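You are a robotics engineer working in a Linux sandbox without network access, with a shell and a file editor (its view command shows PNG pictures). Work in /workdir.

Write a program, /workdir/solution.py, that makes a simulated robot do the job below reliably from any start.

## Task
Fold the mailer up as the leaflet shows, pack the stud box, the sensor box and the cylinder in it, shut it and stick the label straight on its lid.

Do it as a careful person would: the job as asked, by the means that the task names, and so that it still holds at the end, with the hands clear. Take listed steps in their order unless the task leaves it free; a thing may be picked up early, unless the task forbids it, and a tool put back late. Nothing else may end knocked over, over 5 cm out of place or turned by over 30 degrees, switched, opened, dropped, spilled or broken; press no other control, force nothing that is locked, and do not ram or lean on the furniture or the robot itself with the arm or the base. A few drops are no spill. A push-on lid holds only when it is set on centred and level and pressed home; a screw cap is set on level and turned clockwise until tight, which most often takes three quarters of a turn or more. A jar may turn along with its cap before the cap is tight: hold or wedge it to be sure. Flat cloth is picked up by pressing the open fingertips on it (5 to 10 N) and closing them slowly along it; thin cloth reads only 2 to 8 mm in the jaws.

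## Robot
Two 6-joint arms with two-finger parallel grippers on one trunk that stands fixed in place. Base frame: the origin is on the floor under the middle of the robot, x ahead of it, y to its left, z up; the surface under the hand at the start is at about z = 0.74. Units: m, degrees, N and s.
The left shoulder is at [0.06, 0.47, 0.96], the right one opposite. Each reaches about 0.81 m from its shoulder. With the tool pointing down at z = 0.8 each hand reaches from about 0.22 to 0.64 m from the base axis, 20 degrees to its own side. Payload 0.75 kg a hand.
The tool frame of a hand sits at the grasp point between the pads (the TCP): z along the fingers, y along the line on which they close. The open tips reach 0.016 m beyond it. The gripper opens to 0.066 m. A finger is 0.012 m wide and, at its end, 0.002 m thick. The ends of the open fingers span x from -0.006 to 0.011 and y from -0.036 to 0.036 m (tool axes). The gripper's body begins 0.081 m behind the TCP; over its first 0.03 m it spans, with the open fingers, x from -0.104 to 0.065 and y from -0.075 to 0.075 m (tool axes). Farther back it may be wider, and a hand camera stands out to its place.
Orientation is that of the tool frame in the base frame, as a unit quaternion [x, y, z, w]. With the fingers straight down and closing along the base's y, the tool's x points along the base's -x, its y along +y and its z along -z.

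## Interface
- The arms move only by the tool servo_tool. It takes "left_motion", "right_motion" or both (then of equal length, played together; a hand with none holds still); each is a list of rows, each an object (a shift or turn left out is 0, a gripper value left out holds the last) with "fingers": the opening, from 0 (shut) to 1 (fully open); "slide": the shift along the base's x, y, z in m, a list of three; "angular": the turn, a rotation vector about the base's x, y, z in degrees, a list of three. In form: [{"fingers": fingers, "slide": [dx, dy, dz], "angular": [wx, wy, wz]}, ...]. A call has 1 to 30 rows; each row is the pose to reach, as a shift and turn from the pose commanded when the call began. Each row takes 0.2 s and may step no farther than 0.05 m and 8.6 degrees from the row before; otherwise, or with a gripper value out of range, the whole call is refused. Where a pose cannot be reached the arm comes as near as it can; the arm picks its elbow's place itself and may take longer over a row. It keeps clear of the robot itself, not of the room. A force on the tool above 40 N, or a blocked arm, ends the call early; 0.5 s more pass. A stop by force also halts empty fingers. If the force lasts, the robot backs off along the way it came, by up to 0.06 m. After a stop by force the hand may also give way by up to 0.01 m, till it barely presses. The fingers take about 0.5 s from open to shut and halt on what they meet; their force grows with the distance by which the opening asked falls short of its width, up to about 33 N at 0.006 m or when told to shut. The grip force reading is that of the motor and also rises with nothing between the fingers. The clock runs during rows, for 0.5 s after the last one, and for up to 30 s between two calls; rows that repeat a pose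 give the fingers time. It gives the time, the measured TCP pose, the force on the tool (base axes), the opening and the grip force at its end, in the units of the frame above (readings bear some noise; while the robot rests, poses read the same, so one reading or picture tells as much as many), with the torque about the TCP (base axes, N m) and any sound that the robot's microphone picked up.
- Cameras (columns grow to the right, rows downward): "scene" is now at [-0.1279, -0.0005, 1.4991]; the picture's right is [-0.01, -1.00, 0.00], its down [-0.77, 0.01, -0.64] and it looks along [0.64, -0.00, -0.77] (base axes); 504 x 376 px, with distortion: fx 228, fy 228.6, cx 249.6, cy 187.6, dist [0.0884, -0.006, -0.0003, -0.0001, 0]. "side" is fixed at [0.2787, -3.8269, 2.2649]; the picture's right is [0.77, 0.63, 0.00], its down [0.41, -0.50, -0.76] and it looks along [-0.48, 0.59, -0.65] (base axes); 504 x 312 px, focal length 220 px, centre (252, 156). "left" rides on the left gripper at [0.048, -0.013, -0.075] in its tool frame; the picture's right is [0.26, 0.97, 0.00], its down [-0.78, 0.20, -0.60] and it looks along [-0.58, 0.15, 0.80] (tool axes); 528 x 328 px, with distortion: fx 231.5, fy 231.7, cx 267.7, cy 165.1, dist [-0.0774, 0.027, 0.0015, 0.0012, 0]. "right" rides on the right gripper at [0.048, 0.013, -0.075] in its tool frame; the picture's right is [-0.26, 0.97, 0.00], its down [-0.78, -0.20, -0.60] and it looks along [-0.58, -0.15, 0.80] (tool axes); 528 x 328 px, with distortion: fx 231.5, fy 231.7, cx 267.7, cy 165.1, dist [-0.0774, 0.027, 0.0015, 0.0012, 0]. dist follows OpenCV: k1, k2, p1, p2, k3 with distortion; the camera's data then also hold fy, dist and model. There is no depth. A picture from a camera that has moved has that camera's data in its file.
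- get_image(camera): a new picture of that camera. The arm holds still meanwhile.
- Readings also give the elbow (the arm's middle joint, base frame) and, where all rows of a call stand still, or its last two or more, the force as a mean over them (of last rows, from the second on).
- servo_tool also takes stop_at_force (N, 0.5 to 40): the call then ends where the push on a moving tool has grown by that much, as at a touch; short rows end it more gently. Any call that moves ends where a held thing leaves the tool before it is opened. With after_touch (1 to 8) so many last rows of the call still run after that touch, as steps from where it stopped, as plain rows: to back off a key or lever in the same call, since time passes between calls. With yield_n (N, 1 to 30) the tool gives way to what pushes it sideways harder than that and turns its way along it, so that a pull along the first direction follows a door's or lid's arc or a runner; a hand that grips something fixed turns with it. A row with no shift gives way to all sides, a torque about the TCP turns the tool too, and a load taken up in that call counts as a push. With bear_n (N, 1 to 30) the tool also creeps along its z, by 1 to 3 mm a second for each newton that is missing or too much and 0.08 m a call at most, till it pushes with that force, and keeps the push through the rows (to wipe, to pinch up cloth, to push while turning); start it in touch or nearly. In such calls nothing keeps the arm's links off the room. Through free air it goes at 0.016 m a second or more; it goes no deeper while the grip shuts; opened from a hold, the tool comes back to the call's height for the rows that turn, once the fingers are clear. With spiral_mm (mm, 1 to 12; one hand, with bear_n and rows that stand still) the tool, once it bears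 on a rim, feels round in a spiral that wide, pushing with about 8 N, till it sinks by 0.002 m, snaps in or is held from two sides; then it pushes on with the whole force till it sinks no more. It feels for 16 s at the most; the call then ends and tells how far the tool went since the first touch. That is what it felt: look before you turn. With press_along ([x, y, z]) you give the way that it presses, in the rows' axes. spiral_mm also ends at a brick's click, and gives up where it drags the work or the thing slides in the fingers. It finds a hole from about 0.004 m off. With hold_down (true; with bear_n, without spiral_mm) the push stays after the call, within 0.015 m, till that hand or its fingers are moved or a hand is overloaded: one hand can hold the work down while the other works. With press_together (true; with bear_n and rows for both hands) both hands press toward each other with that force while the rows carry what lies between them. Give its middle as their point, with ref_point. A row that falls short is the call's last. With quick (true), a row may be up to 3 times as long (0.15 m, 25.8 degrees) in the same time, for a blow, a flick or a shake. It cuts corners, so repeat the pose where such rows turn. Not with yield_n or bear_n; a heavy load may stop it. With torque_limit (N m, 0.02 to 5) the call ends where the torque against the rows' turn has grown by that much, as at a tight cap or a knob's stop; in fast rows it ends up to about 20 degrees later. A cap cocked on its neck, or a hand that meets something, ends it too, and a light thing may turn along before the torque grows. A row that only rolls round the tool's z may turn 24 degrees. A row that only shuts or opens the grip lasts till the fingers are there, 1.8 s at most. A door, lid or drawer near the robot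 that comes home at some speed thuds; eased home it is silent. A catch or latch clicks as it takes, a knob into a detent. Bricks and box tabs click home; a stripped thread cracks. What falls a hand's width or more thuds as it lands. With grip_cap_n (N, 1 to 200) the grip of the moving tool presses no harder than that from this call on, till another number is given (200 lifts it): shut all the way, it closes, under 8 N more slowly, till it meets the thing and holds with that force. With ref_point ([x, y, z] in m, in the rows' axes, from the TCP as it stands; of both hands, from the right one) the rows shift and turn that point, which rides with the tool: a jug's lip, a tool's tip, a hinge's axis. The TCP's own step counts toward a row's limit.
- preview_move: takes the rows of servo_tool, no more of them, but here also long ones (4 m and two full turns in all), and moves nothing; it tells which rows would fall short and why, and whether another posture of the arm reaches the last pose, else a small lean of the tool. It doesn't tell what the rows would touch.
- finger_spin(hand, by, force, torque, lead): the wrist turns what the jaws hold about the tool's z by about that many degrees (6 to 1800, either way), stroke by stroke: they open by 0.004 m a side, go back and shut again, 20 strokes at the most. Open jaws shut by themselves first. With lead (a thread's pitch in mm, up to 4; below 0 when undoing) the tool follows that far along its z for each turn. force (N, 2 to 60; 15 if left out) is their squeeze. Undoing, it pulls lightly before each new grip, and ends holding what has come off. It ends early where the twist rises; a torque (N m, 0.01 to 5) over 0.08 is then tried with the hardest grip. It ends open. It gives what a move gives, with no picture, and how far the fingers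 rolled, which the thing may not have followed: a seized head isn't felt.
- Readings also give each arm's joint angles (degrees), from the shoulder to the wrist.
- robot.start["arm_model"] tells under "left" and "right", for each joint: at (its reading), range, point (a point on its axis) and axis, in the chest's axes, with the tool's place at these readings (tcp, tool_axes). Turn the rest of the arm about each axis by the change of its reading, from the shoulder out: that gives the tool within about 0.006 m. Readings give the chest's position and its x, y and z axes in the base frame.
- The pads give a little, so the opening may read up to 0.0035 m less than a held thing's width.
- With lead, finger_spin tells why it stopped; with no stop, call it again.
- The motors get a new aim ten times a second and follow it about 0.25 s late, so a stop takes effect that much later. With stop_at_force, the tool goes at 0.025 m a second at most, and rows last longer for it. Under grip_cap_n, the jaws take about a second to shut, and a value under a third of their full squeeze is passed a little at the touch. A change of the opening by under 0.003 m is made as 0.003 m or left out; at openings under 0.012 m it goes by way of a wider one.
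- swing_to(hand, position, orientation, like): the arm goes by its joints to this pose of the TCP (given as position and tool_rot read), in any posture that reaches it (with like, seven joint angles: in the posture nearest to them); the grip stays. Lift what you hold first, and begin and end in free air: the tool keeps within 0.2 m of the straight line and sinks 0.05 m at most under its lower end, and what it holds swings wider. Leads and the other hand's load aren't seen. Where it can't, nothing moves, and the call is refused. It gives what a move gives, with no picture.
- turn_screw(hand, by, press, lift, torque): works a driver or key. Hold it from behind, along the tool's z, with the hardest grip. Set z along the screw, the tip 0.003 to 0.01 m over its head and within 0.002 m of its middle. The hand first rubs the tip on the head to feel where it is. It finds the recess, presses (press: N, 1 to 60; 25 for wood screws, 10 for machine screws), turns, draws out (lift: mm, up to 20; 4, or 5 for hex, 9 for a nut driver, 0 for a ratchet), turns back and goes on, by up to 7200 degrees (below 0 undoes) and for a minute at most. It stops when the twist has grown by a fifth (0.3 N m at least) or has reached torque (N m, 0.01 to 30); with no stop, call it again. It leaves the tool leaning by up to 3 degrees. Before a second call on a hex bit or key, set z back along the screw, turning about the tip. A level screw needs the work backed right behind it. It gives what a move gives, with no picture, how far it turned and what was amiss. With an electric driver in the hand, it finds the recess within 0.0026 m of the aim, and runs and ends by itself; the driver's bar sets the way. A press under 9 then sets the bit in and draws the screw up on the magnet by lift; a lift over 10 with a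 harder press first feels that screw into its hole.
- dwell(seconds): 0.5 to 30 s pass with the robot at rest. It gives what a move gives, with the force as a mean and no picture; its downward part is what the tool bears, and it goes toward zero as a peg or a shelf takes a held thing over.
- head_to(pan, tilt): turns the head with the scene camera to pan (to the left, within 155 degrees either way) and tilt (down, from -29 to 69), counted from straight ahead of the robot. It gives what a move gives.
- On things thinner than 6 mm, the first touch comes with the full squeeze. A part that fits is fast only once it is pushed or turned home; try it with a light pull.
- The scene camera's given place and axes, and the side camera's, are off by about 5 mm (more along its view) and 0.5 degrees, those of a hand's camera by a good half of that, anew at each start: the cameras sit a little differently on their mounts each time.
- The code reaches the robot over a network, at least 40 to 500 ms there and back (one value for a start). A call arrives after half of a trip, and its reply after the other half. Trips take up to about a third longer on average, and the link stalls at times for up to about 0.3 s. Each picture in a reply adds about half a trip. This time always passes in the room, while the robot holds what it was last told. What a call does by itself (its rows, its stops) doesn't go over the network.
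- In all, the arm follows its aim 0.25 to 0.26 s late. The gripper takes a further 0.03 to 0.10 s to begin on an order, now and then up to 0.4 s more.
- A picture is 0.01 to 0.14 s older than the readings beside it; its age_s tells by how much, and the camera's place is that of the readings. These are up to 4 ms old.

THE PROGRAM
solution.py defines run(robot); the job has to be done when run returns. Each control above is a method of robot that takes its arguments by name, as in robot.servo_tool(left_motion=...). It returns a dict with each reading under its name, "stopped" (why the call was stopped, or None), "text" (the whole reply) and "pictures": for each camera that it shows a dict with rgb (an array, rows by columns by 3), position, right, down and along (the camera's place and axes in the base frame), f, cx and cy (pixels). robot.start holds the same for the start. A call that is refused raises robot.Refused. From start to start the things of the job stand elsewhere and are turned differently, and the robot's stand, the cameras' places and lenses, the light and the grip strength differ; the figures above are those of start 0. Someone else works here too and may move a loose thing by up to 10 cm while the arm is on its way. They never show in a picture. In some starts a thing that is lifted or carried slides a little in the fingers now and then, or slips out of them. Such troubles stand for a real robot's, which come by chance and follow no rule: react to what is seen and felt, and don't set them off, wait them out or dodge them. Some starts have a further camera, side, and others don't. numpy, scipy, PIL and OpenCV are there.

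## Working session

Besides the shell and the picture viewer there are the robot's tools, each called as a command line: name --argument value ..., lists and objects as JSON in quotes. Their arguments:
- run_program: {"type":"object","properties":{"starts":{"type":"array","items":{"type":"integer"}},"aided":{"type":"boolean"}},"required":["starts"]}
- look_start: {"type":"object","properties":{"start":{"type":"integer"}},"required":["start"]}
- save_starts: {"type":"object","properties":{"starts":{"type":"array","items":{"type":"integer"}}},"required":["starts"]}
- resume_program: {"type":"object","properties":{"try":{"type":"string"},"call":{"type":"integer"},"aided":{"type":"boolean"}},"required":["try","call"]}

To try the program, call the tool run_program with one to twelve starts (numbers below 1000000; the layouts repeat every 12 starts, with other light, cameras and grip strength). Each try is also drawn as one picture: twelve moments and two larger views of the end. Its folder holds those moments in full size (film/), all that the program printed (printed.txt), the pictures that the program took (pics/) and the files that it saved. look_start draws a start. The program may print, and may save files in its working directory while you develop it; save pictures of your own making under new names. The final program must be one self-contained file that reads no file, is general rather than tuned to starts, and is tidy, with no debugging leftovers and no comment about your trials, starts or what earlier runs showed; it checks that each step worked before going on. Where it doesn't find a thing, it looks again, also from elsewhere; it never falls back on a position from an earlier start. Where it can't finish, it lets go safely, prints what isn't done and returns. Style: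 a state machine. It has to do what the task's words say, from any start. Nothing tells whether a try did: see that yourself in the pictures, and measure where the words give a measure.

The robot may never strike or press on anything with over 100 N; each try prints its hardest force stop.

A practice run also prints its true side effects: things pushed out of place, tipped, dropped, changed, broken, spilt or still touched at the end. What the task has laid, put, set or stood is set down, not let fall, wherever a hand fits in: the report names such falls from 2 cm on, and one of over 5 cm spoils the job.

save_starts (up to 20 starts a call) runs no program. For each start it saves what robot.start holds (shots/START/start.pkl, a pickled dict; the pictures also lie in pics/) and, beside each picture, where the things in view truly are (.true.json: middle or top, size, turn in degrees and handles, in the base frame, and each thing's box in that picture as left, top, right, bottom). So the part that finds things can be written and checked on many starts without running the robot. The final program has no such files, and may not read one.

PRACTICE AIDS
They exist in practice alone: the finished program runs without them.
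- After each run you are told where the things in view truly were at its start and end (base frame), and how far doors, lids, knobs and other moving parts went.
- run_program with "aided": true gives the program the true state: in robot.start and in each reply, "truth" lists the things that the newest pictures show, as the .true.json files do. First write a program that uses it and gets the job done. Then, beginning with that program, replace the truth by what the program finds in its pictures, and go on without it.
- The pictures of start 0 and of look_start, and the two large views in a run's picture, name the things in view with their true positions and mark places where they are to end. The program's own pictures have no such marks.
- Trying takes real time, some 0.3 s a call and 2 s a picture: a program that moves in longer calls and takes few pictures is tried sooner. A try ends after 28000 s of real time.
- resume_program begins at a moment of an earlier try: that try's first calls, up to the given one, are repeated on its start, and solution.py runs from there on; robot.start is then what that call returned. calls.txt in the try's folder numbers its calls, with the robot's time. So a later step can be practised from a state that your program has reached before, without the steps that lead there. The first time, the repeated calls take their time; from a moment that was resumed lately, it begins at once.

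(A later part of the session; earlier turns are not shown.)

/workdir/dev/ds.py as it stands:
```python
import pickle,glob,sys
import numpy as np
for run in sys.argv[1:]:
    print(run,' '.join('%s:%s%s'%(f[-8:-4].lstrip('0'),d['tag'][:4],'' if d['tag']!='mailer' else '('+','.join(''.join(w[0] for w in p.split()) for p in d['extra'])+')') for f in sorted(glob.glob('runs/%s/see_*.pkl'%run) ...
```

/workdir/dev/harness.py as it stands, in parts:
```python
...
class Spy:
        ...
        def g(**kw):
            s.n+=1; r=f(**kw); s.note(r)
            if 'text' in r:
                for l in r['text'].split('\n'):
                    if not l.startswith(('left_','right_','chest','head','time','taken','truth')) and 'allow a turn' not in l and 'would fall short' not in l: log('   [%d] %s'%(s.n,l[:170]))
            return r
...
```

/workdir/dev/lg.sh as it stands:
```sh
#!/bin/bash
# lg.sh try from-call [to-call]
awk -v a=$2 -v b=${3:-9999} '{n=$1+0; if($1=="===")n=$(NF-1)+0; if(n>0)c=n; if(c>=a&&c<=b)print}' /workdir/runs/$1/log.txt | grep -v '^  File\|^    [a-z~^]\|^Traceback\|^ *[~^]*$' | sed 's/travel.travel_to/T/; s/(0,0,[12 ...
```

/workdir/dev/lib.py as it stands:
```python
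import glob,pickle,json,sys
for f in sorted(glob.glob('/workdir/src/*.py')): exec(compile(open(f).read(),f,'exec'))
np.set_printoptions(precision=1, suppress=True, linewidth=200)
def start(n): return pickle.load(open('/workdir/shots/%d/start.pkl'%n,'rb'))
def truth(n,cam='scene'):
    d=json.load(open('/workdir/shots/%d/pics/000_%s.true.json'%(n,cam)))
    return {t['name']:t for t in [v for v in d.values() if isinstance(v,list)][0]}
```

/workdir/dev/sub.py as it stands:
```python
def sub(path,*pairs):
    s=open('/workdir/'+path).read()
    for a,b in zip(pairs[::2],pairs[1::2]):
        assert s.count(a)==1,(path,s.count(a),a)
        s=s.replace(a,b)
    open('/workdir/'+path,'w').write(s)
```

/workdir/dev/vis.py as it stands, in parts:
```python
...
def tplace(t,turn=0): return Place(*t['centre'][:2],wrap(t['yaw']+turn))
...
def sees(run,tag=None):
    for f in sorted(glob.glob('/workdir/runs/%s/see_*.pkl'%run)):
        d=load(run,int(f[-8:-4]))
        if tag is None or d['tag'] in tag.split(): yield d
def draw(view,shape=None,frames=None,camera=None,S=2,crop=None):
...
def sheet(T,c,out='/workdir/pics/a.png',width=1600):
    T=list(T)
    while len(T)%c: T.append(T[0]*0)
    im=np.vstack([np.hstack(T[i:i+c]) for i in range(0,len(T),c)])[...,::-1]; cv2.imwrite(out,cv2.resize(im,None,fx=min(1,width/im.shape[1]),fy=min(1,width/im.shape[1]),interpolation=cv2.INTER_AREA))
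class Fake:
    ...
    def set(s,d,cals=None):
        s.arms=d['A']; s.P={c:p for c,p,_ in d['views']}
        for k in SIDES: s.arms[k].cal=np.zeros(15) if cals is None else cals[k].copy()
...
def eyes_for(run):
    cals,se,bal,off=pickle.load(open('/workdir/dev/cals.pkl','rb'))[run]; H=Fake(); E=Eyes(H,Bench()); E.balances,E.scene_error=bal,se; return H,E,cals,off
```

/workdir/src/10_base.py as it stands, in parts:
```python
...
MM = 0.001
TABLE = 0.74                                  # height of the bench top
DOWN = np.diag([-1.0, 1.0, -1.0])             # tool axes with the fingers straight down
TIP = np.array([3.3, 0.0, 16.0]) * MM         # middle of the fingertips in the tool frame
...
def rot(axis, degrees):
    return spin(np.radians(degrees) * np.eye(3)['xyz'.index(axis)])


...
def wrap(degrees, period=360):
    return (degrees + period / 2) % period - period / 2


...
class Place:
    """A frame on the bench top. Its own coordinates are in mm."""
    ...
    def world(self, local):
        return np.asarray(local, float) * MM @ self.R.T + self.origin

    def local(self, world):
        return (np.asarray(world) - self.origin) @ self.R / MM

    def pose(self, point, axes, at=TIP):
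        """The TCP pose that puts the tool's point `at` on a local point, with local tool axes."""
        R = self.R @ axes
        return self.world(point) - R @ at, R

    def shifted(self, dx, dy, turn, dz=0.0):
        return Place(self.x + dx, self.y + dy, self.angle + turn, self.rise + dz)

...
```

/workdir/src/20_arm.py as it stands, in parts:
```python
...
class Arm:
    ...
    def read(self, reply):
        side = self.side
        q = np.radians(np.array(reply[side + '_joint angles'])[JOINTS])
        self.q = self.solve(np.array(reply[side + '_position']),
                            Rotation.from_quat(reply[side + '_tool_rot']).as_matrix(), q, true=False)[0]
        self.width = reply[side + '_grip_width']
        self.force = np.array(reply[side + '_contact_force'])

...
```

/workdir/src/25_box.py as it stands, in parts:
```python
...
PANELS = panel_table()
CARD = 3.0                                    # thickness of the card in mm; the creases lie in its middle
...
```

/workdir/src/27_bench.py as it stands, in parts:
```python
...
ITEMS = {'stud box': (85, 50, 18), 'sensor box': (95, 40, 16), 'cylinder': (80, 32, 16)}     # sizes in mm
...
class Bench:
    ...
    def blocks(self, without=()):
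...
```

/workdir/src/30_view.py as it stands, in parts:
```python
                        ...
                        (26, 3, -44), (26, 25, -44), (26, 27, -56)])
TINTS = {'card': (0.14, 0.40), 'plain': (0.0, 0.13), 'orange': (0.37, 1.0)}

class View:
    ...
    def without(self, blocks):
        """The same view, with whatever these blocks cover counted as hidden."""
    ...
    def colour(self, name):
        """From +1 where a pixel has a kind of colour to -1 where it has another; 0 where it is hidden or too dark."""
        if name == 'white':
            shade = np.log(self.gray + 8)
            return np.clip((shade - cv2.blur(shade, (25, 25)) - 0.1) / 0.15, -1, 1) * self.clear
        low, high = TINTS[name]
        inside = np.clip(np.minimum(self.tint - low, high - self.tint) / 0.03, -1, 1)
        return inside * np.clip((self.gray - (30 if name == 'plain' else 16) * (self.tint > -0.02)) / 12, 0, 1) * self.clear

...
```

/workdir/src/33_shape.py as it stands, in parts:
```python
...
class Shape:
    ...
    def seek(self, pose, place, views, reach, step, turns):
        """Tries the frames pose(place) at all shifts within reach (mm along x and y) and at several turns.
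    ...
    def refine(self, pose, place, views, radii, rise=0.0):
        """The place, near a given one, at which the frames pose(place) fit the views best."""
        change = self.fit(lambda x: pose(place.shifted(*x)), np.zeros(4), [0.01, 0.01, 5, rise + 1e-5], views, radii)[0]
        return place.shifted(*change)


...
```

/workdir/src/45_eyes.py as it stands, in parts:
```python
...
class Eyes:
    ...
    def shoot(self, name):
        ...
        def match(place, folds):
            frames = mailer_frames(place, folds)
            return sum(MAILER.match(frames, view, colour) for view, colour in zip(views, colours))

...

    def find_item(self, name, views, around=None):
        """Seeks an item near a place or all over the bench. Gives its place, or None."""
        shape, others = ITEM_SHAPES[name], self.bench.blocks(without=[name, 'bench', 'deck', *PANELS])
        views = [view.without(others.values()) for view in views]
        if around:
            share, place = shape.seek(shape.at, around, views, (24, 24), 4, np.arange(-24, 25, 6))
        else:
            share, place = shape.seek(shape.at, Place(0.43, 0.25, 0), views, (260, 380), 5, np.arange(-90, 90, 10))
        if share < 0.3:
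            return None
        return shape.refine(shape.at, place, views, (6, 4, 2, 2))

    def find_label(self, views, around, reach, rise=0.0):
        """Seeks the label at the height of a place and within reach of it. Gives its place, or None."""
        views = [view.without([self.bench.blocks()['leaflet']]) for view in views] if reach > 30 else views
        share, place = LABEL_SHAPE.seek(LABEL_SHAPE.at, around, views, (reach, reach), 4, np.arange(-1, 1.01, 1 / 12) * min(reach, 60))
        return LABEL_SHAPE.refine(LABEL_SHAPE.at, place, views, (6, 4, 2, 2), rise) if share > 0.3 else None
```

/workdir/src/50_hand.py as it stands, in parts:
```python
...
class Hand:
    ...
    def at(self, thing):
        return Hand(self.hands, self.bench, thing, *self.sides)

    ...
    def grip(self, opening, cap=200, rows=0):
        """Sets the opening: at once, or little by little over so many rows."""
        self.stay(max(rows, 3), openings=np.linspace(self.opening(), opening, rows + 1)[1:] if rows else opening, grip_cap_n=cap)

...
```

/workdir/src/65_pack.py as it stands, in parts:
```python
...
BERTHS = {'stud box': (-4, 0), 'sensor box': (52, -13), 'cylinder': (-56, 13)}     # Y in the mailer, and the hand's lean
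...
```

View /workdir/pics/a.png

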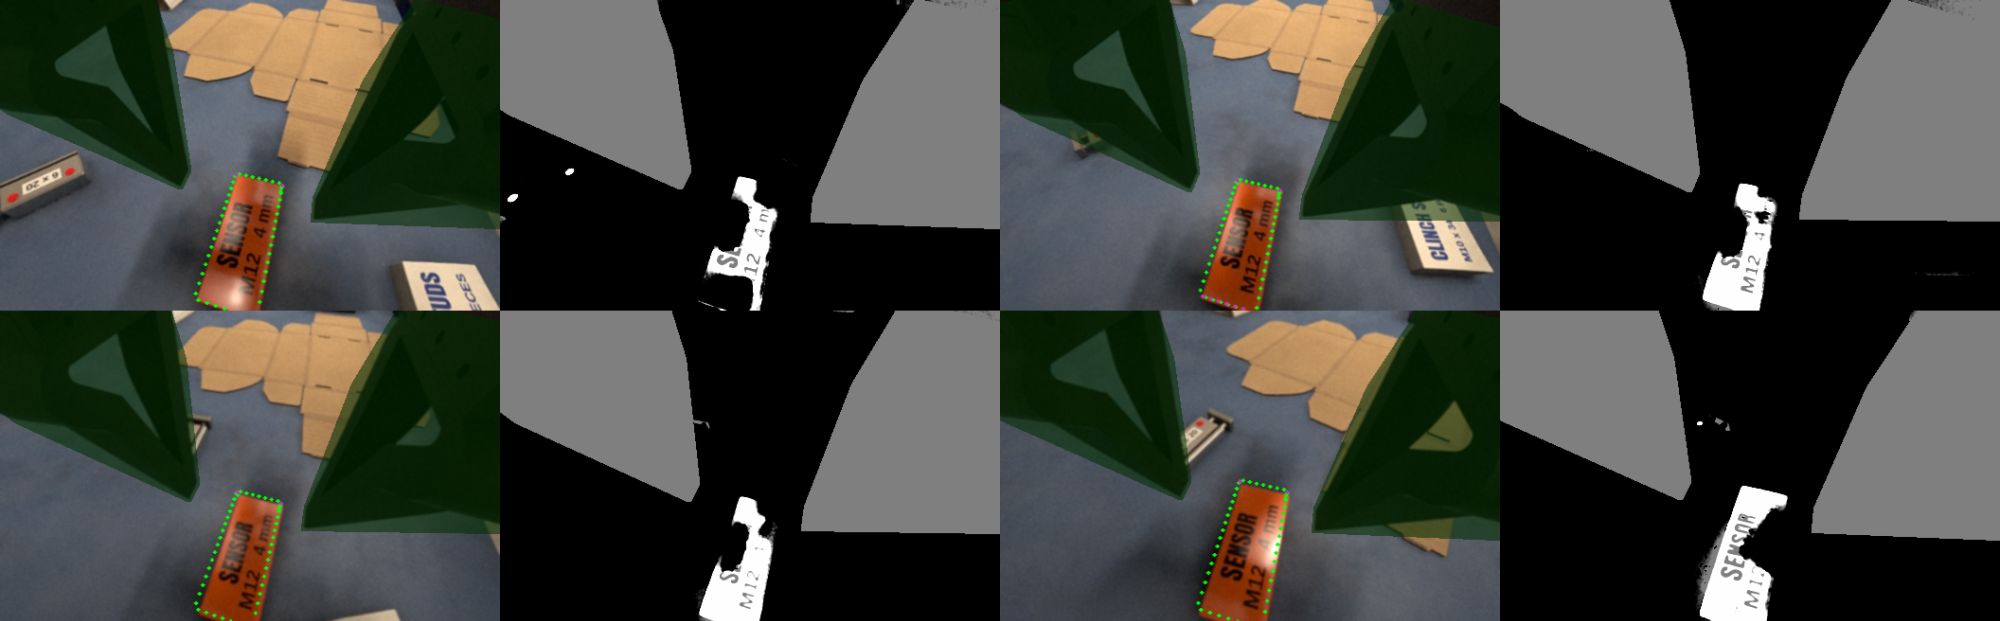

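```bash
cd /workdir; python3 - <<'E'
import sys; sys.path.insert(0,'dev')
from sub import sub
sub('src/30_view.py',"TINTS = {'card': (0.14, 0.40), 'plain': (0.0, 0.13), 'orange': (0.37, 1.0)}","TINTS = {'card': (0.14, 0.40), 'plain': (0.0, 0.13), 'orange': (0.1, 1.0)}",
"""        inside = np.clip(np.minimum(self.tint - low, high - self.tint) / 0.03, -1, 1)
""","""        redness = self.rgb @ np.float32([1, -2, 1]) / (3 * self.gray + 12) - 0.06 if name == 'orange' else 1
        inside = np.clip(np.minimum(np.minimum(self.tint - low, high - self.tint), redness) / 0.03, -1, 1)
""")
E
python3 dev/v9.py 074_start2,071_start11,084_start1 | grep sensor
cat > dev/v11.py <<'E'
exec(open('dev/vis.py').read())
import time
T=[]
for run in sys.argv[1].split(','):
    H,E,cals,off=eyes_for(run); B=E.bench; V=[]
    for d in sees(run,'bench sight'):
        H.set(d,cals); c=d['views'][0][0]
        if c!='right': V.append(E.shoot(c))
        if d['tag']=='bench': tr=d['truth']
    B.mailer.place=Place(*d['mailer'])
    for views in (V[:1],V):
        out=''; t0=time.time()
        for n in B.items: B.items[n].place=None
        for name in ('sensor box','stud box','cylinder'):
            t=tplace(d['truth'][name]).shifted(*off,0); p=B.items[name].place=E.find_item(name,views)
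            out+=' %s %s'%(name[:3],'None' if not p else '%s %.0f'%(t.local(p.origin)[:2],wrap(p.angle-t.angle,180)))
        print(run,len(views),out,'%.1f'%(time.time()-t0))
    T+=[draw(v,S=1) for v in V[1:]]
sheet(T[:15],5,width=2000)
E
python3 dev/v11.py 084_start0,084_start1,084_start3,084_start5,084_start6,084_start7,074_start2,074_start4,074_start8,074_start9,071_start11
```

```text
074_start2 42 sensor box (array([-0.6, -1.2]), '0.2') 0.02
074_start2 54 sensor box (array([-1.8, -2.2]), '0.1') 0.02
071_start11 39 sensor box (array([-3.5, -2.2]), '-0.2') 0.02
071_start11 52 sensor box (array([-2.8, -3.4]), '0.7') 0.02
084_start1 27 sensor box (array([-0.5, -1.9]), '0.4') 0.02
084_start1 40 sensor box (array([-0.3, -2. ]), '0.3') 0.02
084_start1 417 sensor box (array([-0.7, -2.2]), '0.3') 0.02
084_start1 438 sensor box (array([-0.5, -1.6]), '-0.4') 0.02
084_start0 1  sen [-0.3  0.1] -3 stu [-0.3 -1.5] -1 cyl [1.8 1.5] 4 5.5
084_start0 6  sen [-0.5  1.1] -1 stu [ 0.6 -1.9] -1 cyl [1.8 1.5] 4 31.3
084_start1 1  sen [-1.5 -1.9] 1 stu [-0.2 -2.5] -0 cyl [-1.9 -1.5] -0 6.0
084_start1 6  sen [-0.5 -1.7] 0 stu [-0.2 -2.5] -0 cyl [-1.9 -1.5] -0 34.3
084_start3 1  sen None stu None cyl [ 1.2 -0.8] 0 7.0
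084_start3 6  sen None stu None cyl [ 1.2 -0.8] 0 34.6
084_start5 1  sen [ 3.7 -0.9] 1 stu [ 1.5 -3. ] -1 cyl [-3.3  3.7] -7 6.4
084_start5 6  sen [ 3.7 -0.9] 1 stu [ 1.7 -2.3] 0 cyl [-3.3  3.7] -7 34.3
084_start6 1  sen None stu [-1.4  1.3] 0 cyl [-2.3  5.7] -2 6.7
084_start6 6  sen None stu [-1.4  1.3] 0 cyl [-0.5  0.5] -2 34.4
084_start7 1  sen [3.4 4.7] 2 stu [-4.3  1.4] -1 cyl [-2.1  2.7] 5 6.5
084_start7 6  sen [3.4 4.7] 2 stu [-4.3  1.4] -1 cyl [-2.2  3.3] 4 36.8
074_start2 1  sen [-0.8 -1.7] -0 stu [-0.7 -3.7] 0 cyl [1.8 2.9] 1 6.5
074_start2 6  sen [-0.8 -1.7] -0 stu [-0.7 -3.7] 0 cyl [1.8 2.9] 1 34.4
074_start4 1  sen [ 2.8 -4. ] -0 stu [ 205.6 -238. ] -30 cyl [-2.6 12.3] 2 6.8
074_start4 6  sen [ 2.8 -4. ] -0 stu [0.2 2.9] -1 cyl [1.1 7.7] 2 35.7
074_start8 1  sen [ 3.2 -1.2] 2 stu [-2.1 -1.4] 1 cyl [-240.2 -515.3] 29 6.4
074_start8 6  sen [ 3.2 -1.2] 2 stu [-2.1 -1.4] 1 cyl None 35.5
074_start9 1  sen [-0.6 -3.1] 1 stu [ -97.  -386.9] -25 cyl [1.8 0.8] -5 6.6
074_start9 6  sen [-0.8 -3.2] 1 stu [-2.1  2.1] 1 cyl [-0.7 -1.7] 0 34.8
071_start11 1  sen [-0.6 -2.1] -0 stu [-0.9 -0.2] -1 cyl [-0.7 -2.1] -1 7.1
071_start11 6  sen [-0.6 -2.1] -0 stu [-0.9 -0.2] -1 cyl [-1.1 -1.8] 0 35.6
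```

View /workdir/pics/a.png

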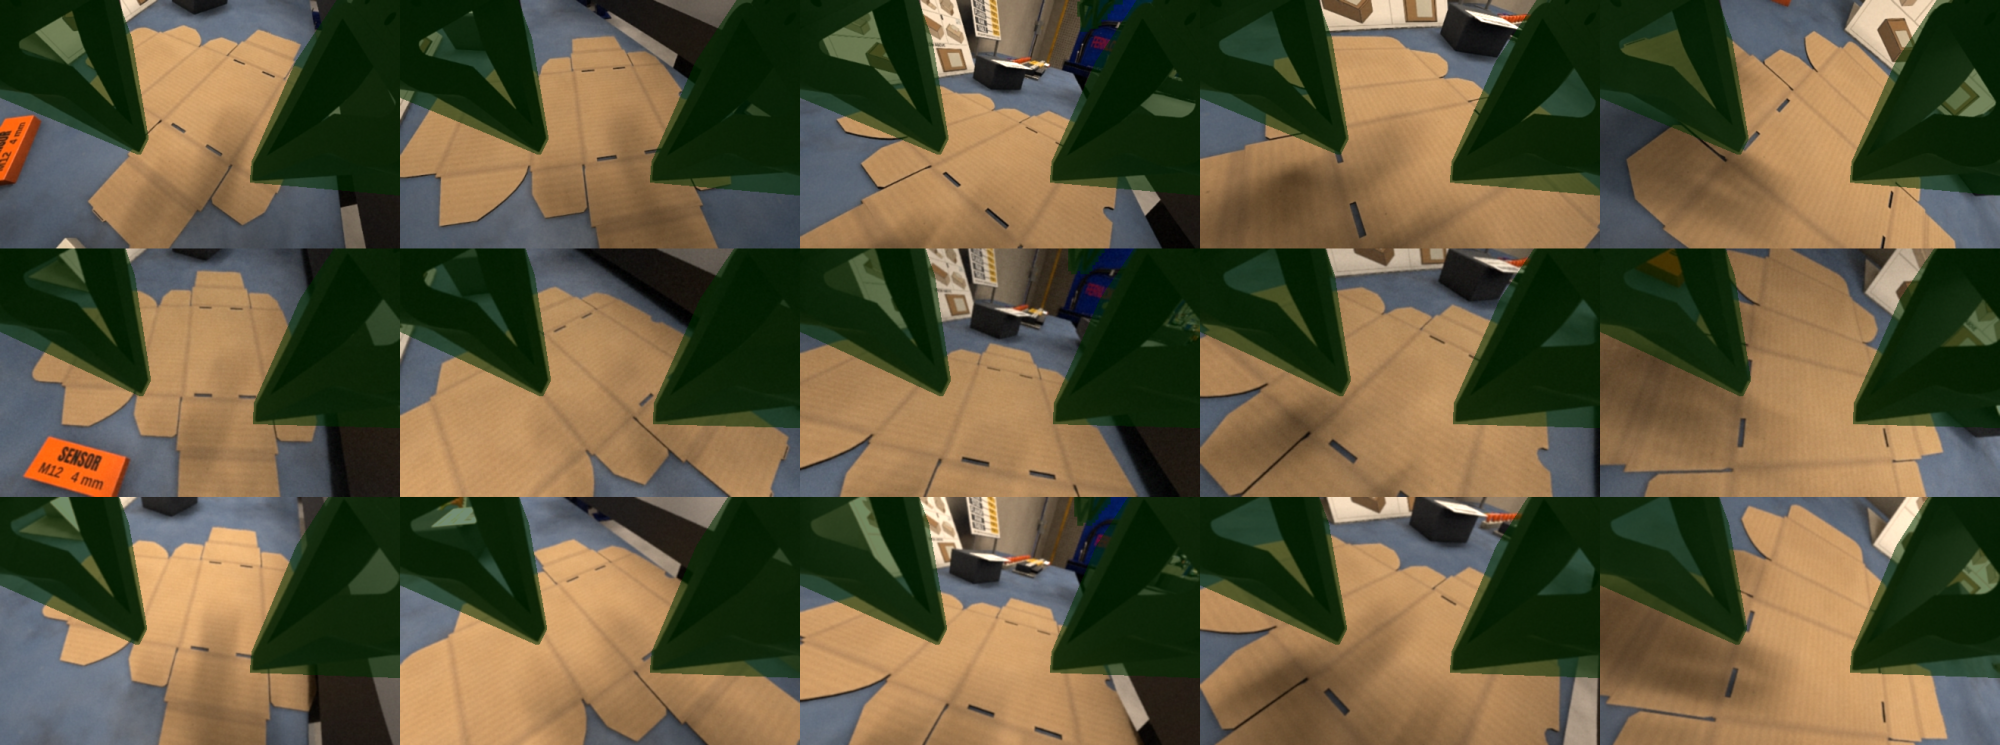

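```bash
cd /workdir
cat > dev/v12.py <<'E'
exec(open('dev/vis.py').read())
import time
T=[]
for run in sys.argv[1].split(','):
    H,E,cals,off=eyes_for(run); B=E.bench
    for d in sees(run,'bench label held'):
        H.set(d,cals); V=[E.shoot(c) for c,_,_ in d['views']]; tr=d['truth']['label']
        t=tplace(tr,90).shifted(*off,0,tr['centre'][2]-TABLE); t0=time.time()
        if len(V)==1: p=E.find_label(V,Place(0.42,-0.30,0,0.075),160)
        else: p=E.find_label(V[:1],t.shifted(.006,-.005,4),24,0.004)
        print(run,d['n'],t,'%.1f'%(t.rise*1000),p and (t.local(p.origin),'%.1f'%wrap(p.angle-t.angle,180)),'%.2f'%(time.time()-t0))
        T.append(cv2.resize(draw(V[0],LABEL_SHAPE,LABEL_SHAPE.at(p or t),S=1),(528,328)))
sheet(T[:20],4,width=2000)
E
python3 dev/v12.py 084_start0,084_start1,084_start3,084_start5,084_start6,084_start7,074_start2,074_start4,074_start8,074_start9,071_start11; for r in runs/07[5-9]* runs/08[0-3]*; do python3 dev/ds.py ${r#runs/} | tr ' ' '\n' | grep 'labe\|held' | tr '\n' ' '; echo $r; done
```

```text
084_start0 3 (0.4412, -0.2488, -35.0) 75.0 (array([ 2. , -1.9,  0. ]), '-0.3') 0.68
084_start1 3 (0.4037, -0.2925, -15.0) 75.0 (array([-0.4, -0.9,  0. ]), '-0.0') 0.71
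084_start3 3 (0.4809, -0.2718, -18.0) 75.0 (array([ 0.2, -1.9,  0. ]), '-0.2') 0.79
084_start3 527 (0.4809, -0.2718, -18.0) 75.0 (array([ 0.1, -1.9,  0. ]), '-0.3') 0.71
084_start3 531 (0.4809, -0.2718, -18.0) 75.0 (array([-5.8, -5.7,  0.1]), '0.0') 0.03
084_start3 538 (0.4699, -0.2758, -14.0) 108.0 None 0.02
084_start5 3 (0.3928, -0.2545, 2.0) 75.0 (array([ 2.1, -1.5,  0. ]), '1.4') 0.69
084_start6 3 (0.5347, -0.2960, 37.0) 75.0 (array([-3.5, -0.7,  0. ]), '-1.3') 0.69
084_start7 3 (0.3312, -0.2823, 8.0) 75.0 (array([-4.7,  0.4,  0. ]), '-1.6') 0.67
084_start7 503 (0.3312, -0.2823, 8.0) 75.0 (array([-4.7,  0.4,  0. ]), '-1.5') 0.66
084_start7 507 (0.3312, -0.2823, 8.0) 75.0 (array([-7.1, -7.1,  2.7]), '-1.9') 0.03
074_start2 3 (0.4483, -0.2878, -9.0) 75.0 (array([3.2, 0.1, 0. ]), '-0.3') 0.69
074_start4 3 (0.2662, -0.2600, -13.0) 75.0 (array([-7.1, -0.4,  0. ]), '-0.6') 0.68
074_start8 3 (0.4928, -0.3000, 16.0) 75.0 (array([ 1.6, -0.9,  0. ]), '-0.4') 0.66
074_start9 3 (0.3053, -0.3218, 2.0) 75.0 (array([ 1.9, -3.6,  0. ]), '-0.4') 0.68
071_start11 3 (0.2838, -0.2769, 8.0) 75.0 (array([-1.1,  0.8,  0. ]), '-1.3') 0.71
runs/075_start4
runs/076_start4
runs/077_start4
512:labe runs/078_start4
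runs/079_start4
runs/080_start4
runs/081_start4
512:labe 544:labe 553:held runs/082_start4
512:labe 519:labe runs/083_start4
```

View /workdir/pics/a.png

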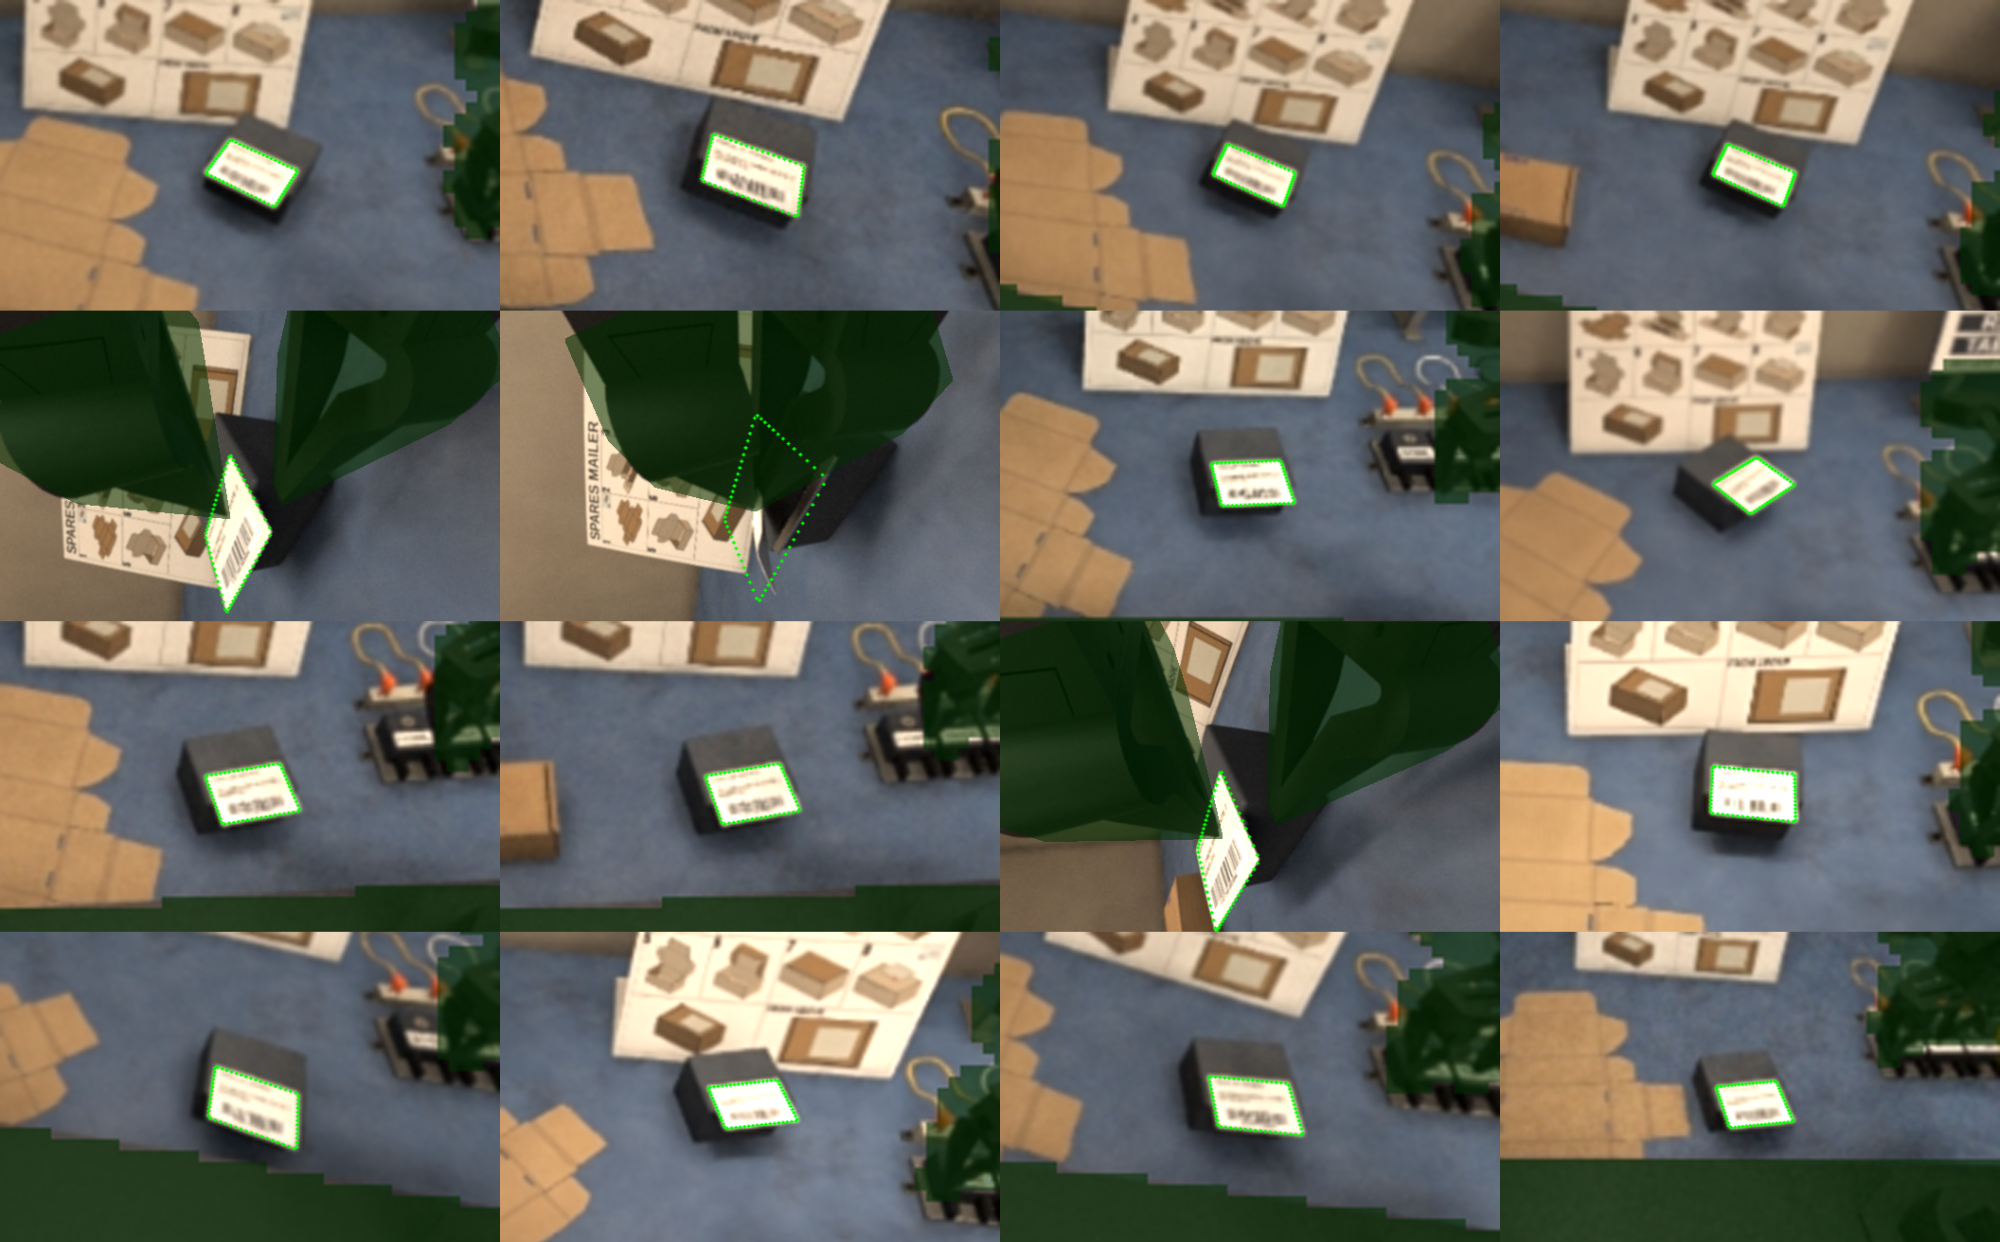

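```bash
cd /workdir; W=190 dev/lg.sh 084_start6 80 112; echo; W=190 dev/lg.sh 084_start3 100 119; echo; W=170 dev/lg.sh 084_start3 294 318
```

```text
80 back_wall.pin m  | r(-18,49,9)e(-3,-1,-3)f(-3,-5,2)w0
83 back_wall.pin m  | r(-15,54,12)e(-0,4,8)f(-1,-3,2)w0
84 pin.press m  | r(-16,53,7)e(-1,3,3)f(-4,0,17)w0
87 SEE  m  | r(-16,53,7)e(-1,3,3)f(-4,0,17)w0
88 T m  | l(208,94,55)e(1,-0,2)f(-7,3,-0)w38
89 lift_lid.lift_edge m  | l(208,94,14)e(0,-0,2)f(1,-1,1)w38
93 lift_lid.lift_edge m  | l(209,95,8)e(1,1,5)f(-7,6,20)w36
94 lift_lid.lift_edge m  | l(203,92,8)e(2,1,6)f(13,2,4)w40
95 lift_lid.lift_edge m  | l(202,92,12)e(2,1,1)f(15,1,-4)w40
96 lift_lid.lift_edge m Lw=11 li=74 | l(129,94,96)e(1,2,2)f(8,2,7)w39
97 back_wall.lift_lid m Lw=0 li=30 | l(155,99,124)e(1,1,-1)f(-0,-0,-3)w38
98 T m  | l(1,225,149)e(1,-0,-1)f(4,-2,-2)w38
101 SEE li m  | l(1,225,149)e(1,-0,-1)f(4,-2,-2)w38
102 T m  | l(185,167,120)e(1,2,-1)f(-5,0,0)w66
103 back_wall.pinch_lid m ba=7 li=61 | l(125,90,102)e(3,4,-0)f(-3,4,0)w66
104 pinch_lid.grip m(0,-1,1,a0,t0) Lw=3 li=78 | l(125,89,102)e(4,3,-0)f(2,1,1)w4
105 back_wall.raise_back_wall m(1,0,1,a1,t0) ba=70 Lw=14 li=12 | l(87,91,153)e(11,5,13)f(14,-2,10)w10
106 back_wall.raise_back_wall m(1,0,1,a1,t0) ba=46 Lw=19 li=72 | l(54,92,127)e(10,6,6)f(8,2,4)w13
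107 let_go.relax m(-78,-11,1,a3,t0) ba=29 Lw=-0 li=48 | r(-18,57,13)e(-3,5,6)f(-0,4,-2)w0
108 back_wall.let_go m(-94,-11,2,a3,t0) li=38 | r(-32,-105,76)e(-2,2,3)f(1,4,-2)w0
109 back_wall.crease_back_wall m(-94,-11,2,a3,t0)  | l(46,88,126)e(2,2,5)f(3,-1,1)w2
110 back_wall.crease_back_wall m(-111,-6,10,a2,t8) ba=27 li=48 | l(39,91,111)e(2,5,1)f(2,-0,4)w2
112 back_wall.crease_back_wall m(-104,-10,3,a2,t1) li=34 | l(53,88,116)e(1,2,-1)f(-5,1,-0)w2

100 SEE li m(1,0,1,a0,t0)  | l(-2,226,148)e(-2,1,-2)f(3,-1,-2)w38
101 T m  | l(179,165,121)e(-1,0,-1)f(-4,-0,1)w66
102 back_wall.pinch_lid m ba=7 li=62 | l(122,88,100)e(0,2,-3)f(-3,3,1)w66
103 pinch_lid.grip m ba=10 Lw=3 li=76 | l(124,88,101)e(2,2,-1)f(1,0,1)w4
104 back_wall.raise_back_wall m(1,0,1,a1,t0) ba=110 Lw=6 li=-52 | l(80,90,137)e(4,4,-3)f(13,-4,-3)w5
105 back_wall.raise_back_wall m(2,0,1,a2,t0) ba=131 Lw=-1 li=-67 | l(54,90,129)e(10,4,8)f(13,0,6)w2
106 let_go.relax m(3,0,1,a2,t0)  | r(-16,50,8)e(-1,1,1)f(-7,-9,2)w0
107 back_wall.let_go m(2,-4,1,a2,t0)  | r(-29,-111,70)e(0,0,-3)f(2,5,-2)w0
108 back_wall.crease_back_wall m(2,-4,1,a2,t0)  | l(47,86,129)e(3,0,8)f(4,-0,4)w2
109 back_wall.crease_back_wall m(2,-4,2,a2,t0) Lbe=-5 li=-74 Rbe=-5 | l(43,86,123)e(7,-0,13)f(8,-1,17)w2
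111 back_wall.crease_back_wall m(2,-4,1,a2,t0) Lbe=-12 li=-80 Rbe=-12 | l(52,86,119)e(1,0,2)f(-4,3,4)w2
112 back_wall.crease_back_wall m(0,-5,2,a1,t0) Lbe=-6 li=-49 Rbe=-6 | l(119,86,124)e(-1,0,1)f(-8,2,3)w2
113 crease_back_wall.grip m(0,-5,1,a1,t0) li=-47 | l(119,86,123)e(-0,0,-1)f(-5,3,1)w44
114 back_wall.crease_back_wall m(0,-4,1,a2,t0) ba=78 | l(121,171,123)e(-3,1,-4)f(7,-2,-2)w44
115 T m(0,-4,1,a2,t0)  | l(-2,225,147)e(-2,0,-3)f(4,-2,-1)w44
116 T m(0,-4,1,a2,t0)  | r(1,-226,148)e(2,-0,-2)f(2,4,-2)w0
119 SEE ba,li,Lbe,Rbe m(0,-4,1,a2,t0)  | r(1,-226,148)e(2,-0,-2)f(2,4,-2)w0
=== move up call 119 t=205

294 SEE ba,Rbe m(3,5,2,a-2,t0)  | r(23,-93,38)e(1,2,5)f(3,7,5)w2
295 T m  | l(1,197,133)e(-0,-0,1)f(5,-1,-2)w20
296 lock_side.roll_side_wall m(0,-1,2,a0,t0) Lo=42 | l(0,192,72)e(-1,-1,0)f(0,1,1)w20
297 roll_side_wall.sweep m(0,-2,1,a0,t0) Lbe=90 Li=46 Lo=90 Lt=98 | l(1,82,33)e(1,-2,3)f(-2,3,1)w34
298 squeeze_side_wall.sweep m(0,-2,1,a0,t0) Li=52 | l(3,81,22)e(3,-2,5)f(-1,3,5)w34
299 squeeze_side_wall.sweep m(0,-4,1,a0,t0) Li=110 Lt=70 | l(3,92,24)e(3,-3,7)f(4,-4,2)w8
300 wipe_side_wall.grip m(0,-4,1,a0,t0)  | l(2,94,22)e(2,-1,5)f(2,-1,-1)w30
301 lock_side.wipe_side_wall m(0,-4,1,a0,t0)  | l(-3,97,26)e(-3,2,-2)f(-0,-1,-3)w30
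305 wipe_side_wall.grip m(0,-2,2,a0,t0)  | l(1,94,31)e(1,-1,1)f(-3,3,0)w9
   [306] heard: click, click
306 lock_side.wipe_side_wall m(0,-2,1,a-1,t0) Li=100 Lt=80 | l(4,93,16)e(4,-2,8)f(0,1,20)w9
307 wipe_side_wall.relax m(1,-2,2,a-1,t0)  | l(4,94,16)e(0,0,-0)f(2,-2,-0)w9
308 seat_side_wall.grip m(1,-2,2,a-1,t0)  | l(5,93,17)e(1,-0,1)f(1,-1,-2)w30
309 lock_side.seat_side_wall m(1,-2,1,a-1,t0)  | l(0,95,84)e(0,0,-1)f(0,0,-3)w30
310 lock_side.seat_side_wall m(1,-2,2,a-1,t0)  | l(0,92,80)e(0,-1,-0)f(-5,4,0)w20
311 lock_side.seat_side_wall m(0,-2,1,a-1,t0)  | l(-0,94,68)e(-0,1,2)f(-1,0,7)w20
312 seat_side_wall.press m(0,-2,1,a-1,t0) Li=90 Lt=90 | l(0,93,66)e(0,-0,0)f(1,-2,21)w19
313 let_go.relax m(0,-2,1,a-1,t0)  | l(-0,93,66)e(-0,0,0)f(0,-1,2)w20
314 seat_side_wall.let_go m(0,-2,1,a-1,t0)  | l(0,94,106)e(0,1,0)f(-0,0,-3)w20
315 T m(0,-2,1,a-1,t0) fr=88 | l(-1,226,150)e(-1,1,-0)f(5,-2,-1)w20
318 SEE Lo,Lt,Li,Lfe,Lbe m(0,-2,2,a-1,t0)  | l(-1,226,150)e(-1,1,-0)f(5,-2,-1)w20
```

```bash
cd /workdir; python3 - <<'E'
import sys; sys.path.insert(0,'dev')
from sub import sub
s=open('src/45_eyes.py').read()
s=s[:s.index("    def find_item(")]+'''    def find_item(self, name, views, around=None, reach=(24, 24), turn=24):
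        """Seeks an item near a place, or all over the bench. Gives its place, or None."""
        shape, others = ITEM_SHAPES[name], self.bench.blocks(without=[name, 'bench', 'deck', *PANELS])
        views = [view.without(others.values()) for view in views]
        if not around:
            around = shape.seek(shape.at, Place(0.42, 0.26, 0), views, (250, 360), 8, np.arange(-90, 90, 15))[1]
        share, place = shape.seek(shape.at, around, views, reach, 4, np.arange(-turn, turn + 1, 6))
        return shape.refine(shape.at, place, views, (6, 4, 2, 2)) if share > 0.3 else None

    def find_held(self, name, side, grip):
        """How far (mm) an item has slid along itself and upward in a hand; `grip` is its own pose in the tool frame."""
        shape, view = ITEM_SHAPES[name], self.shoot(side)
        p, R = view.arm.pose()

        def frames(x):
            axes = R @ grip[1] @ rot('y', x[2])
            return axes @ shape.turns, p + R @ (grip[0] + grip[1] @ [x[0], x[3], x[1]] * MM) + shape.middles * MM @ axes.T

        colour = view.colour(shape.colour)
        rough = max(itertools.product(range(-24, 25, 4), (-8, -4, 0), [0], [0]),
                    key=lambda x: shape.match(frames(x), view, colour) - 0.05 * np.hypot(*x[:2]))
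        return shape.fit(frames, np.array(rough, float), [5, 3, 3, 1], [view], (5, 3, 2), play=[1e-4] * 6)[0][:2]

    def find_label(self, views, around, reach, rise=0.0):
        """Seeks the label at the height of a place and within reach of it. Gives its place, or None."""
        views = [view.without([self.bench.blocks()['leaflet']]) for view in views] if reach > 30 else views
        share, place = LABEL_SHAPE.seek(LABEL_SHAPE.at, around, views, (reach, reach), 4, np.linspace(-1, 1, 25) * min(reach, 60))
        return LABEL_SHAPE.refine(LABEL_SHAPE.at, place, views, (6, 4, 2, 2), rise) if share > 0.3 else None
'''
open('src/45_eyes.py','w').write(s)
E
cat > dev/v13.py <<'E'
exec(open('dev/vis.py').read())
T=[]
for run in ('084_start1','084_start3','084_start7'):
    H,E,cals,off=eyes_for(run); B=E.bench
    for d in sees(run,'helditem packed'):
        H.set(d,cals); name=d['extra']; B.mailer.place=Place(*d['mailer']); B.folds.update(d['folds']); sh=ITEM_SHAPES[name]
        tr=d['truth'][name]; t=tplace(tr).shifted(*off,0,tr['centre'][2]-TABLE-ITEMS[name][2]/2000); v=E.shoot('left')
        if d['tag']=='packed':
            guess=Place(*B.mailer.place.world([4,BERTHS[name][0],0])[:2],B.mailer.place.angle,CARD*MM)
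            p=E.find_item(name,[v],guess); print(run,d['n'],name,B.mailer.place.local(t.origin),p and (t.local(p.origin),'%.1f'%wrap(p.angle-t.angle,180)))
            T.append(draw(v,sh,sh.at(p or t),S=1))
        else:
            p,R=v.arm.pose(); Rr=DOWN.T; g=(TIP+Rr@[0,0,-6.5*MM],Rr); x=E.find_held(name,'left',g)
            print(run,d['n'],name,'held',x,'true',(R@Rr).T@(t.origin+[0,0,ITEMS[name][2]/2000]-p-R@g[0])*1000-[0,0,ITEMS[name][2]/2],tr['tilt'])
            ax=R@Rr; T.append(draw(v,sh,(ax@sh.turns,p+R@(g[0]+Rr@[x[0],0,x[1]]*MM)+sh.middles*MM@ax.T),S=1))
sheet(T[:20],4,width=2000)
E
python3 dev/v13.py
```

```text
084_start1 411 stud box held [1. 1.] true [ 0.7 -1.5  2.4] 0
084_start1 415 stud box [ 3.5 -5.8  3. ] (array([-0.3, -1.2, -0. ]), '-0.3')
084_start1 450 sensor box held [-5.2 -1. ] true [-13.2  -0.9   1.9] 10
084_start1 454 sensor box [ 3.  51.3  0. ] (array([1.1, 0.1, 3. ]), '0.1')
084_start1 468 cylinder held [-19.6  -0.3] true [-8.2 -1.5  5. ] 42
084_start1 472 cylinder [  7.4 -59.6   0. ] None
084_start3 427 stud box held [ 0.7 -3.4] true [-0.4 -1.5 -2.7] 0
084_start3 431 stud box [ 5.4 -6.3  3. ] (array([ 1.4,  1.4, -0. ]), '0.2')
084_start3 443 sensor box held [3.6 1.7] true [ 2.6 -1.4  3.1] 13
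084_start3 447 sensor box [ 7.4 51.7  3. ] (array([ 1.6,  1.5, -0. ]), '0.2')
084_start3 461 cylinder held [24.7 -2.7] true [ 2.1 -0.2  1.8] 13
084_start3 465 cylinder [  8.6 -57.4   3. ] (array([-2.4, -0.1, -0. ]), '-0.1')
084_start7 406 stud box held [3.4 0.4] true [ 1.3  0.4 -0.1] 0
084_start7 410 stud box [ 6.2 -4.   3. ] (array([-1.5,  0.1, -0. ]), '-0.9')
084_start7 419 sensor box held [3.  1.4] true [ 1.3 -0.2  1.8] 13
084_start7 423 sensor box [ 7.2 52.9  3. ] (array([ 1.4, -0.1, -0. ]), '-0.4')
084_start7 437 cylinder held [ 7.4 -1.7] true [4.9 0.6 0.4] 13
084_start7 441 cylinder [ 12.3 -57.2   3. ] (array([-2.1,  1.4, -0. ]), '-1.8')
```

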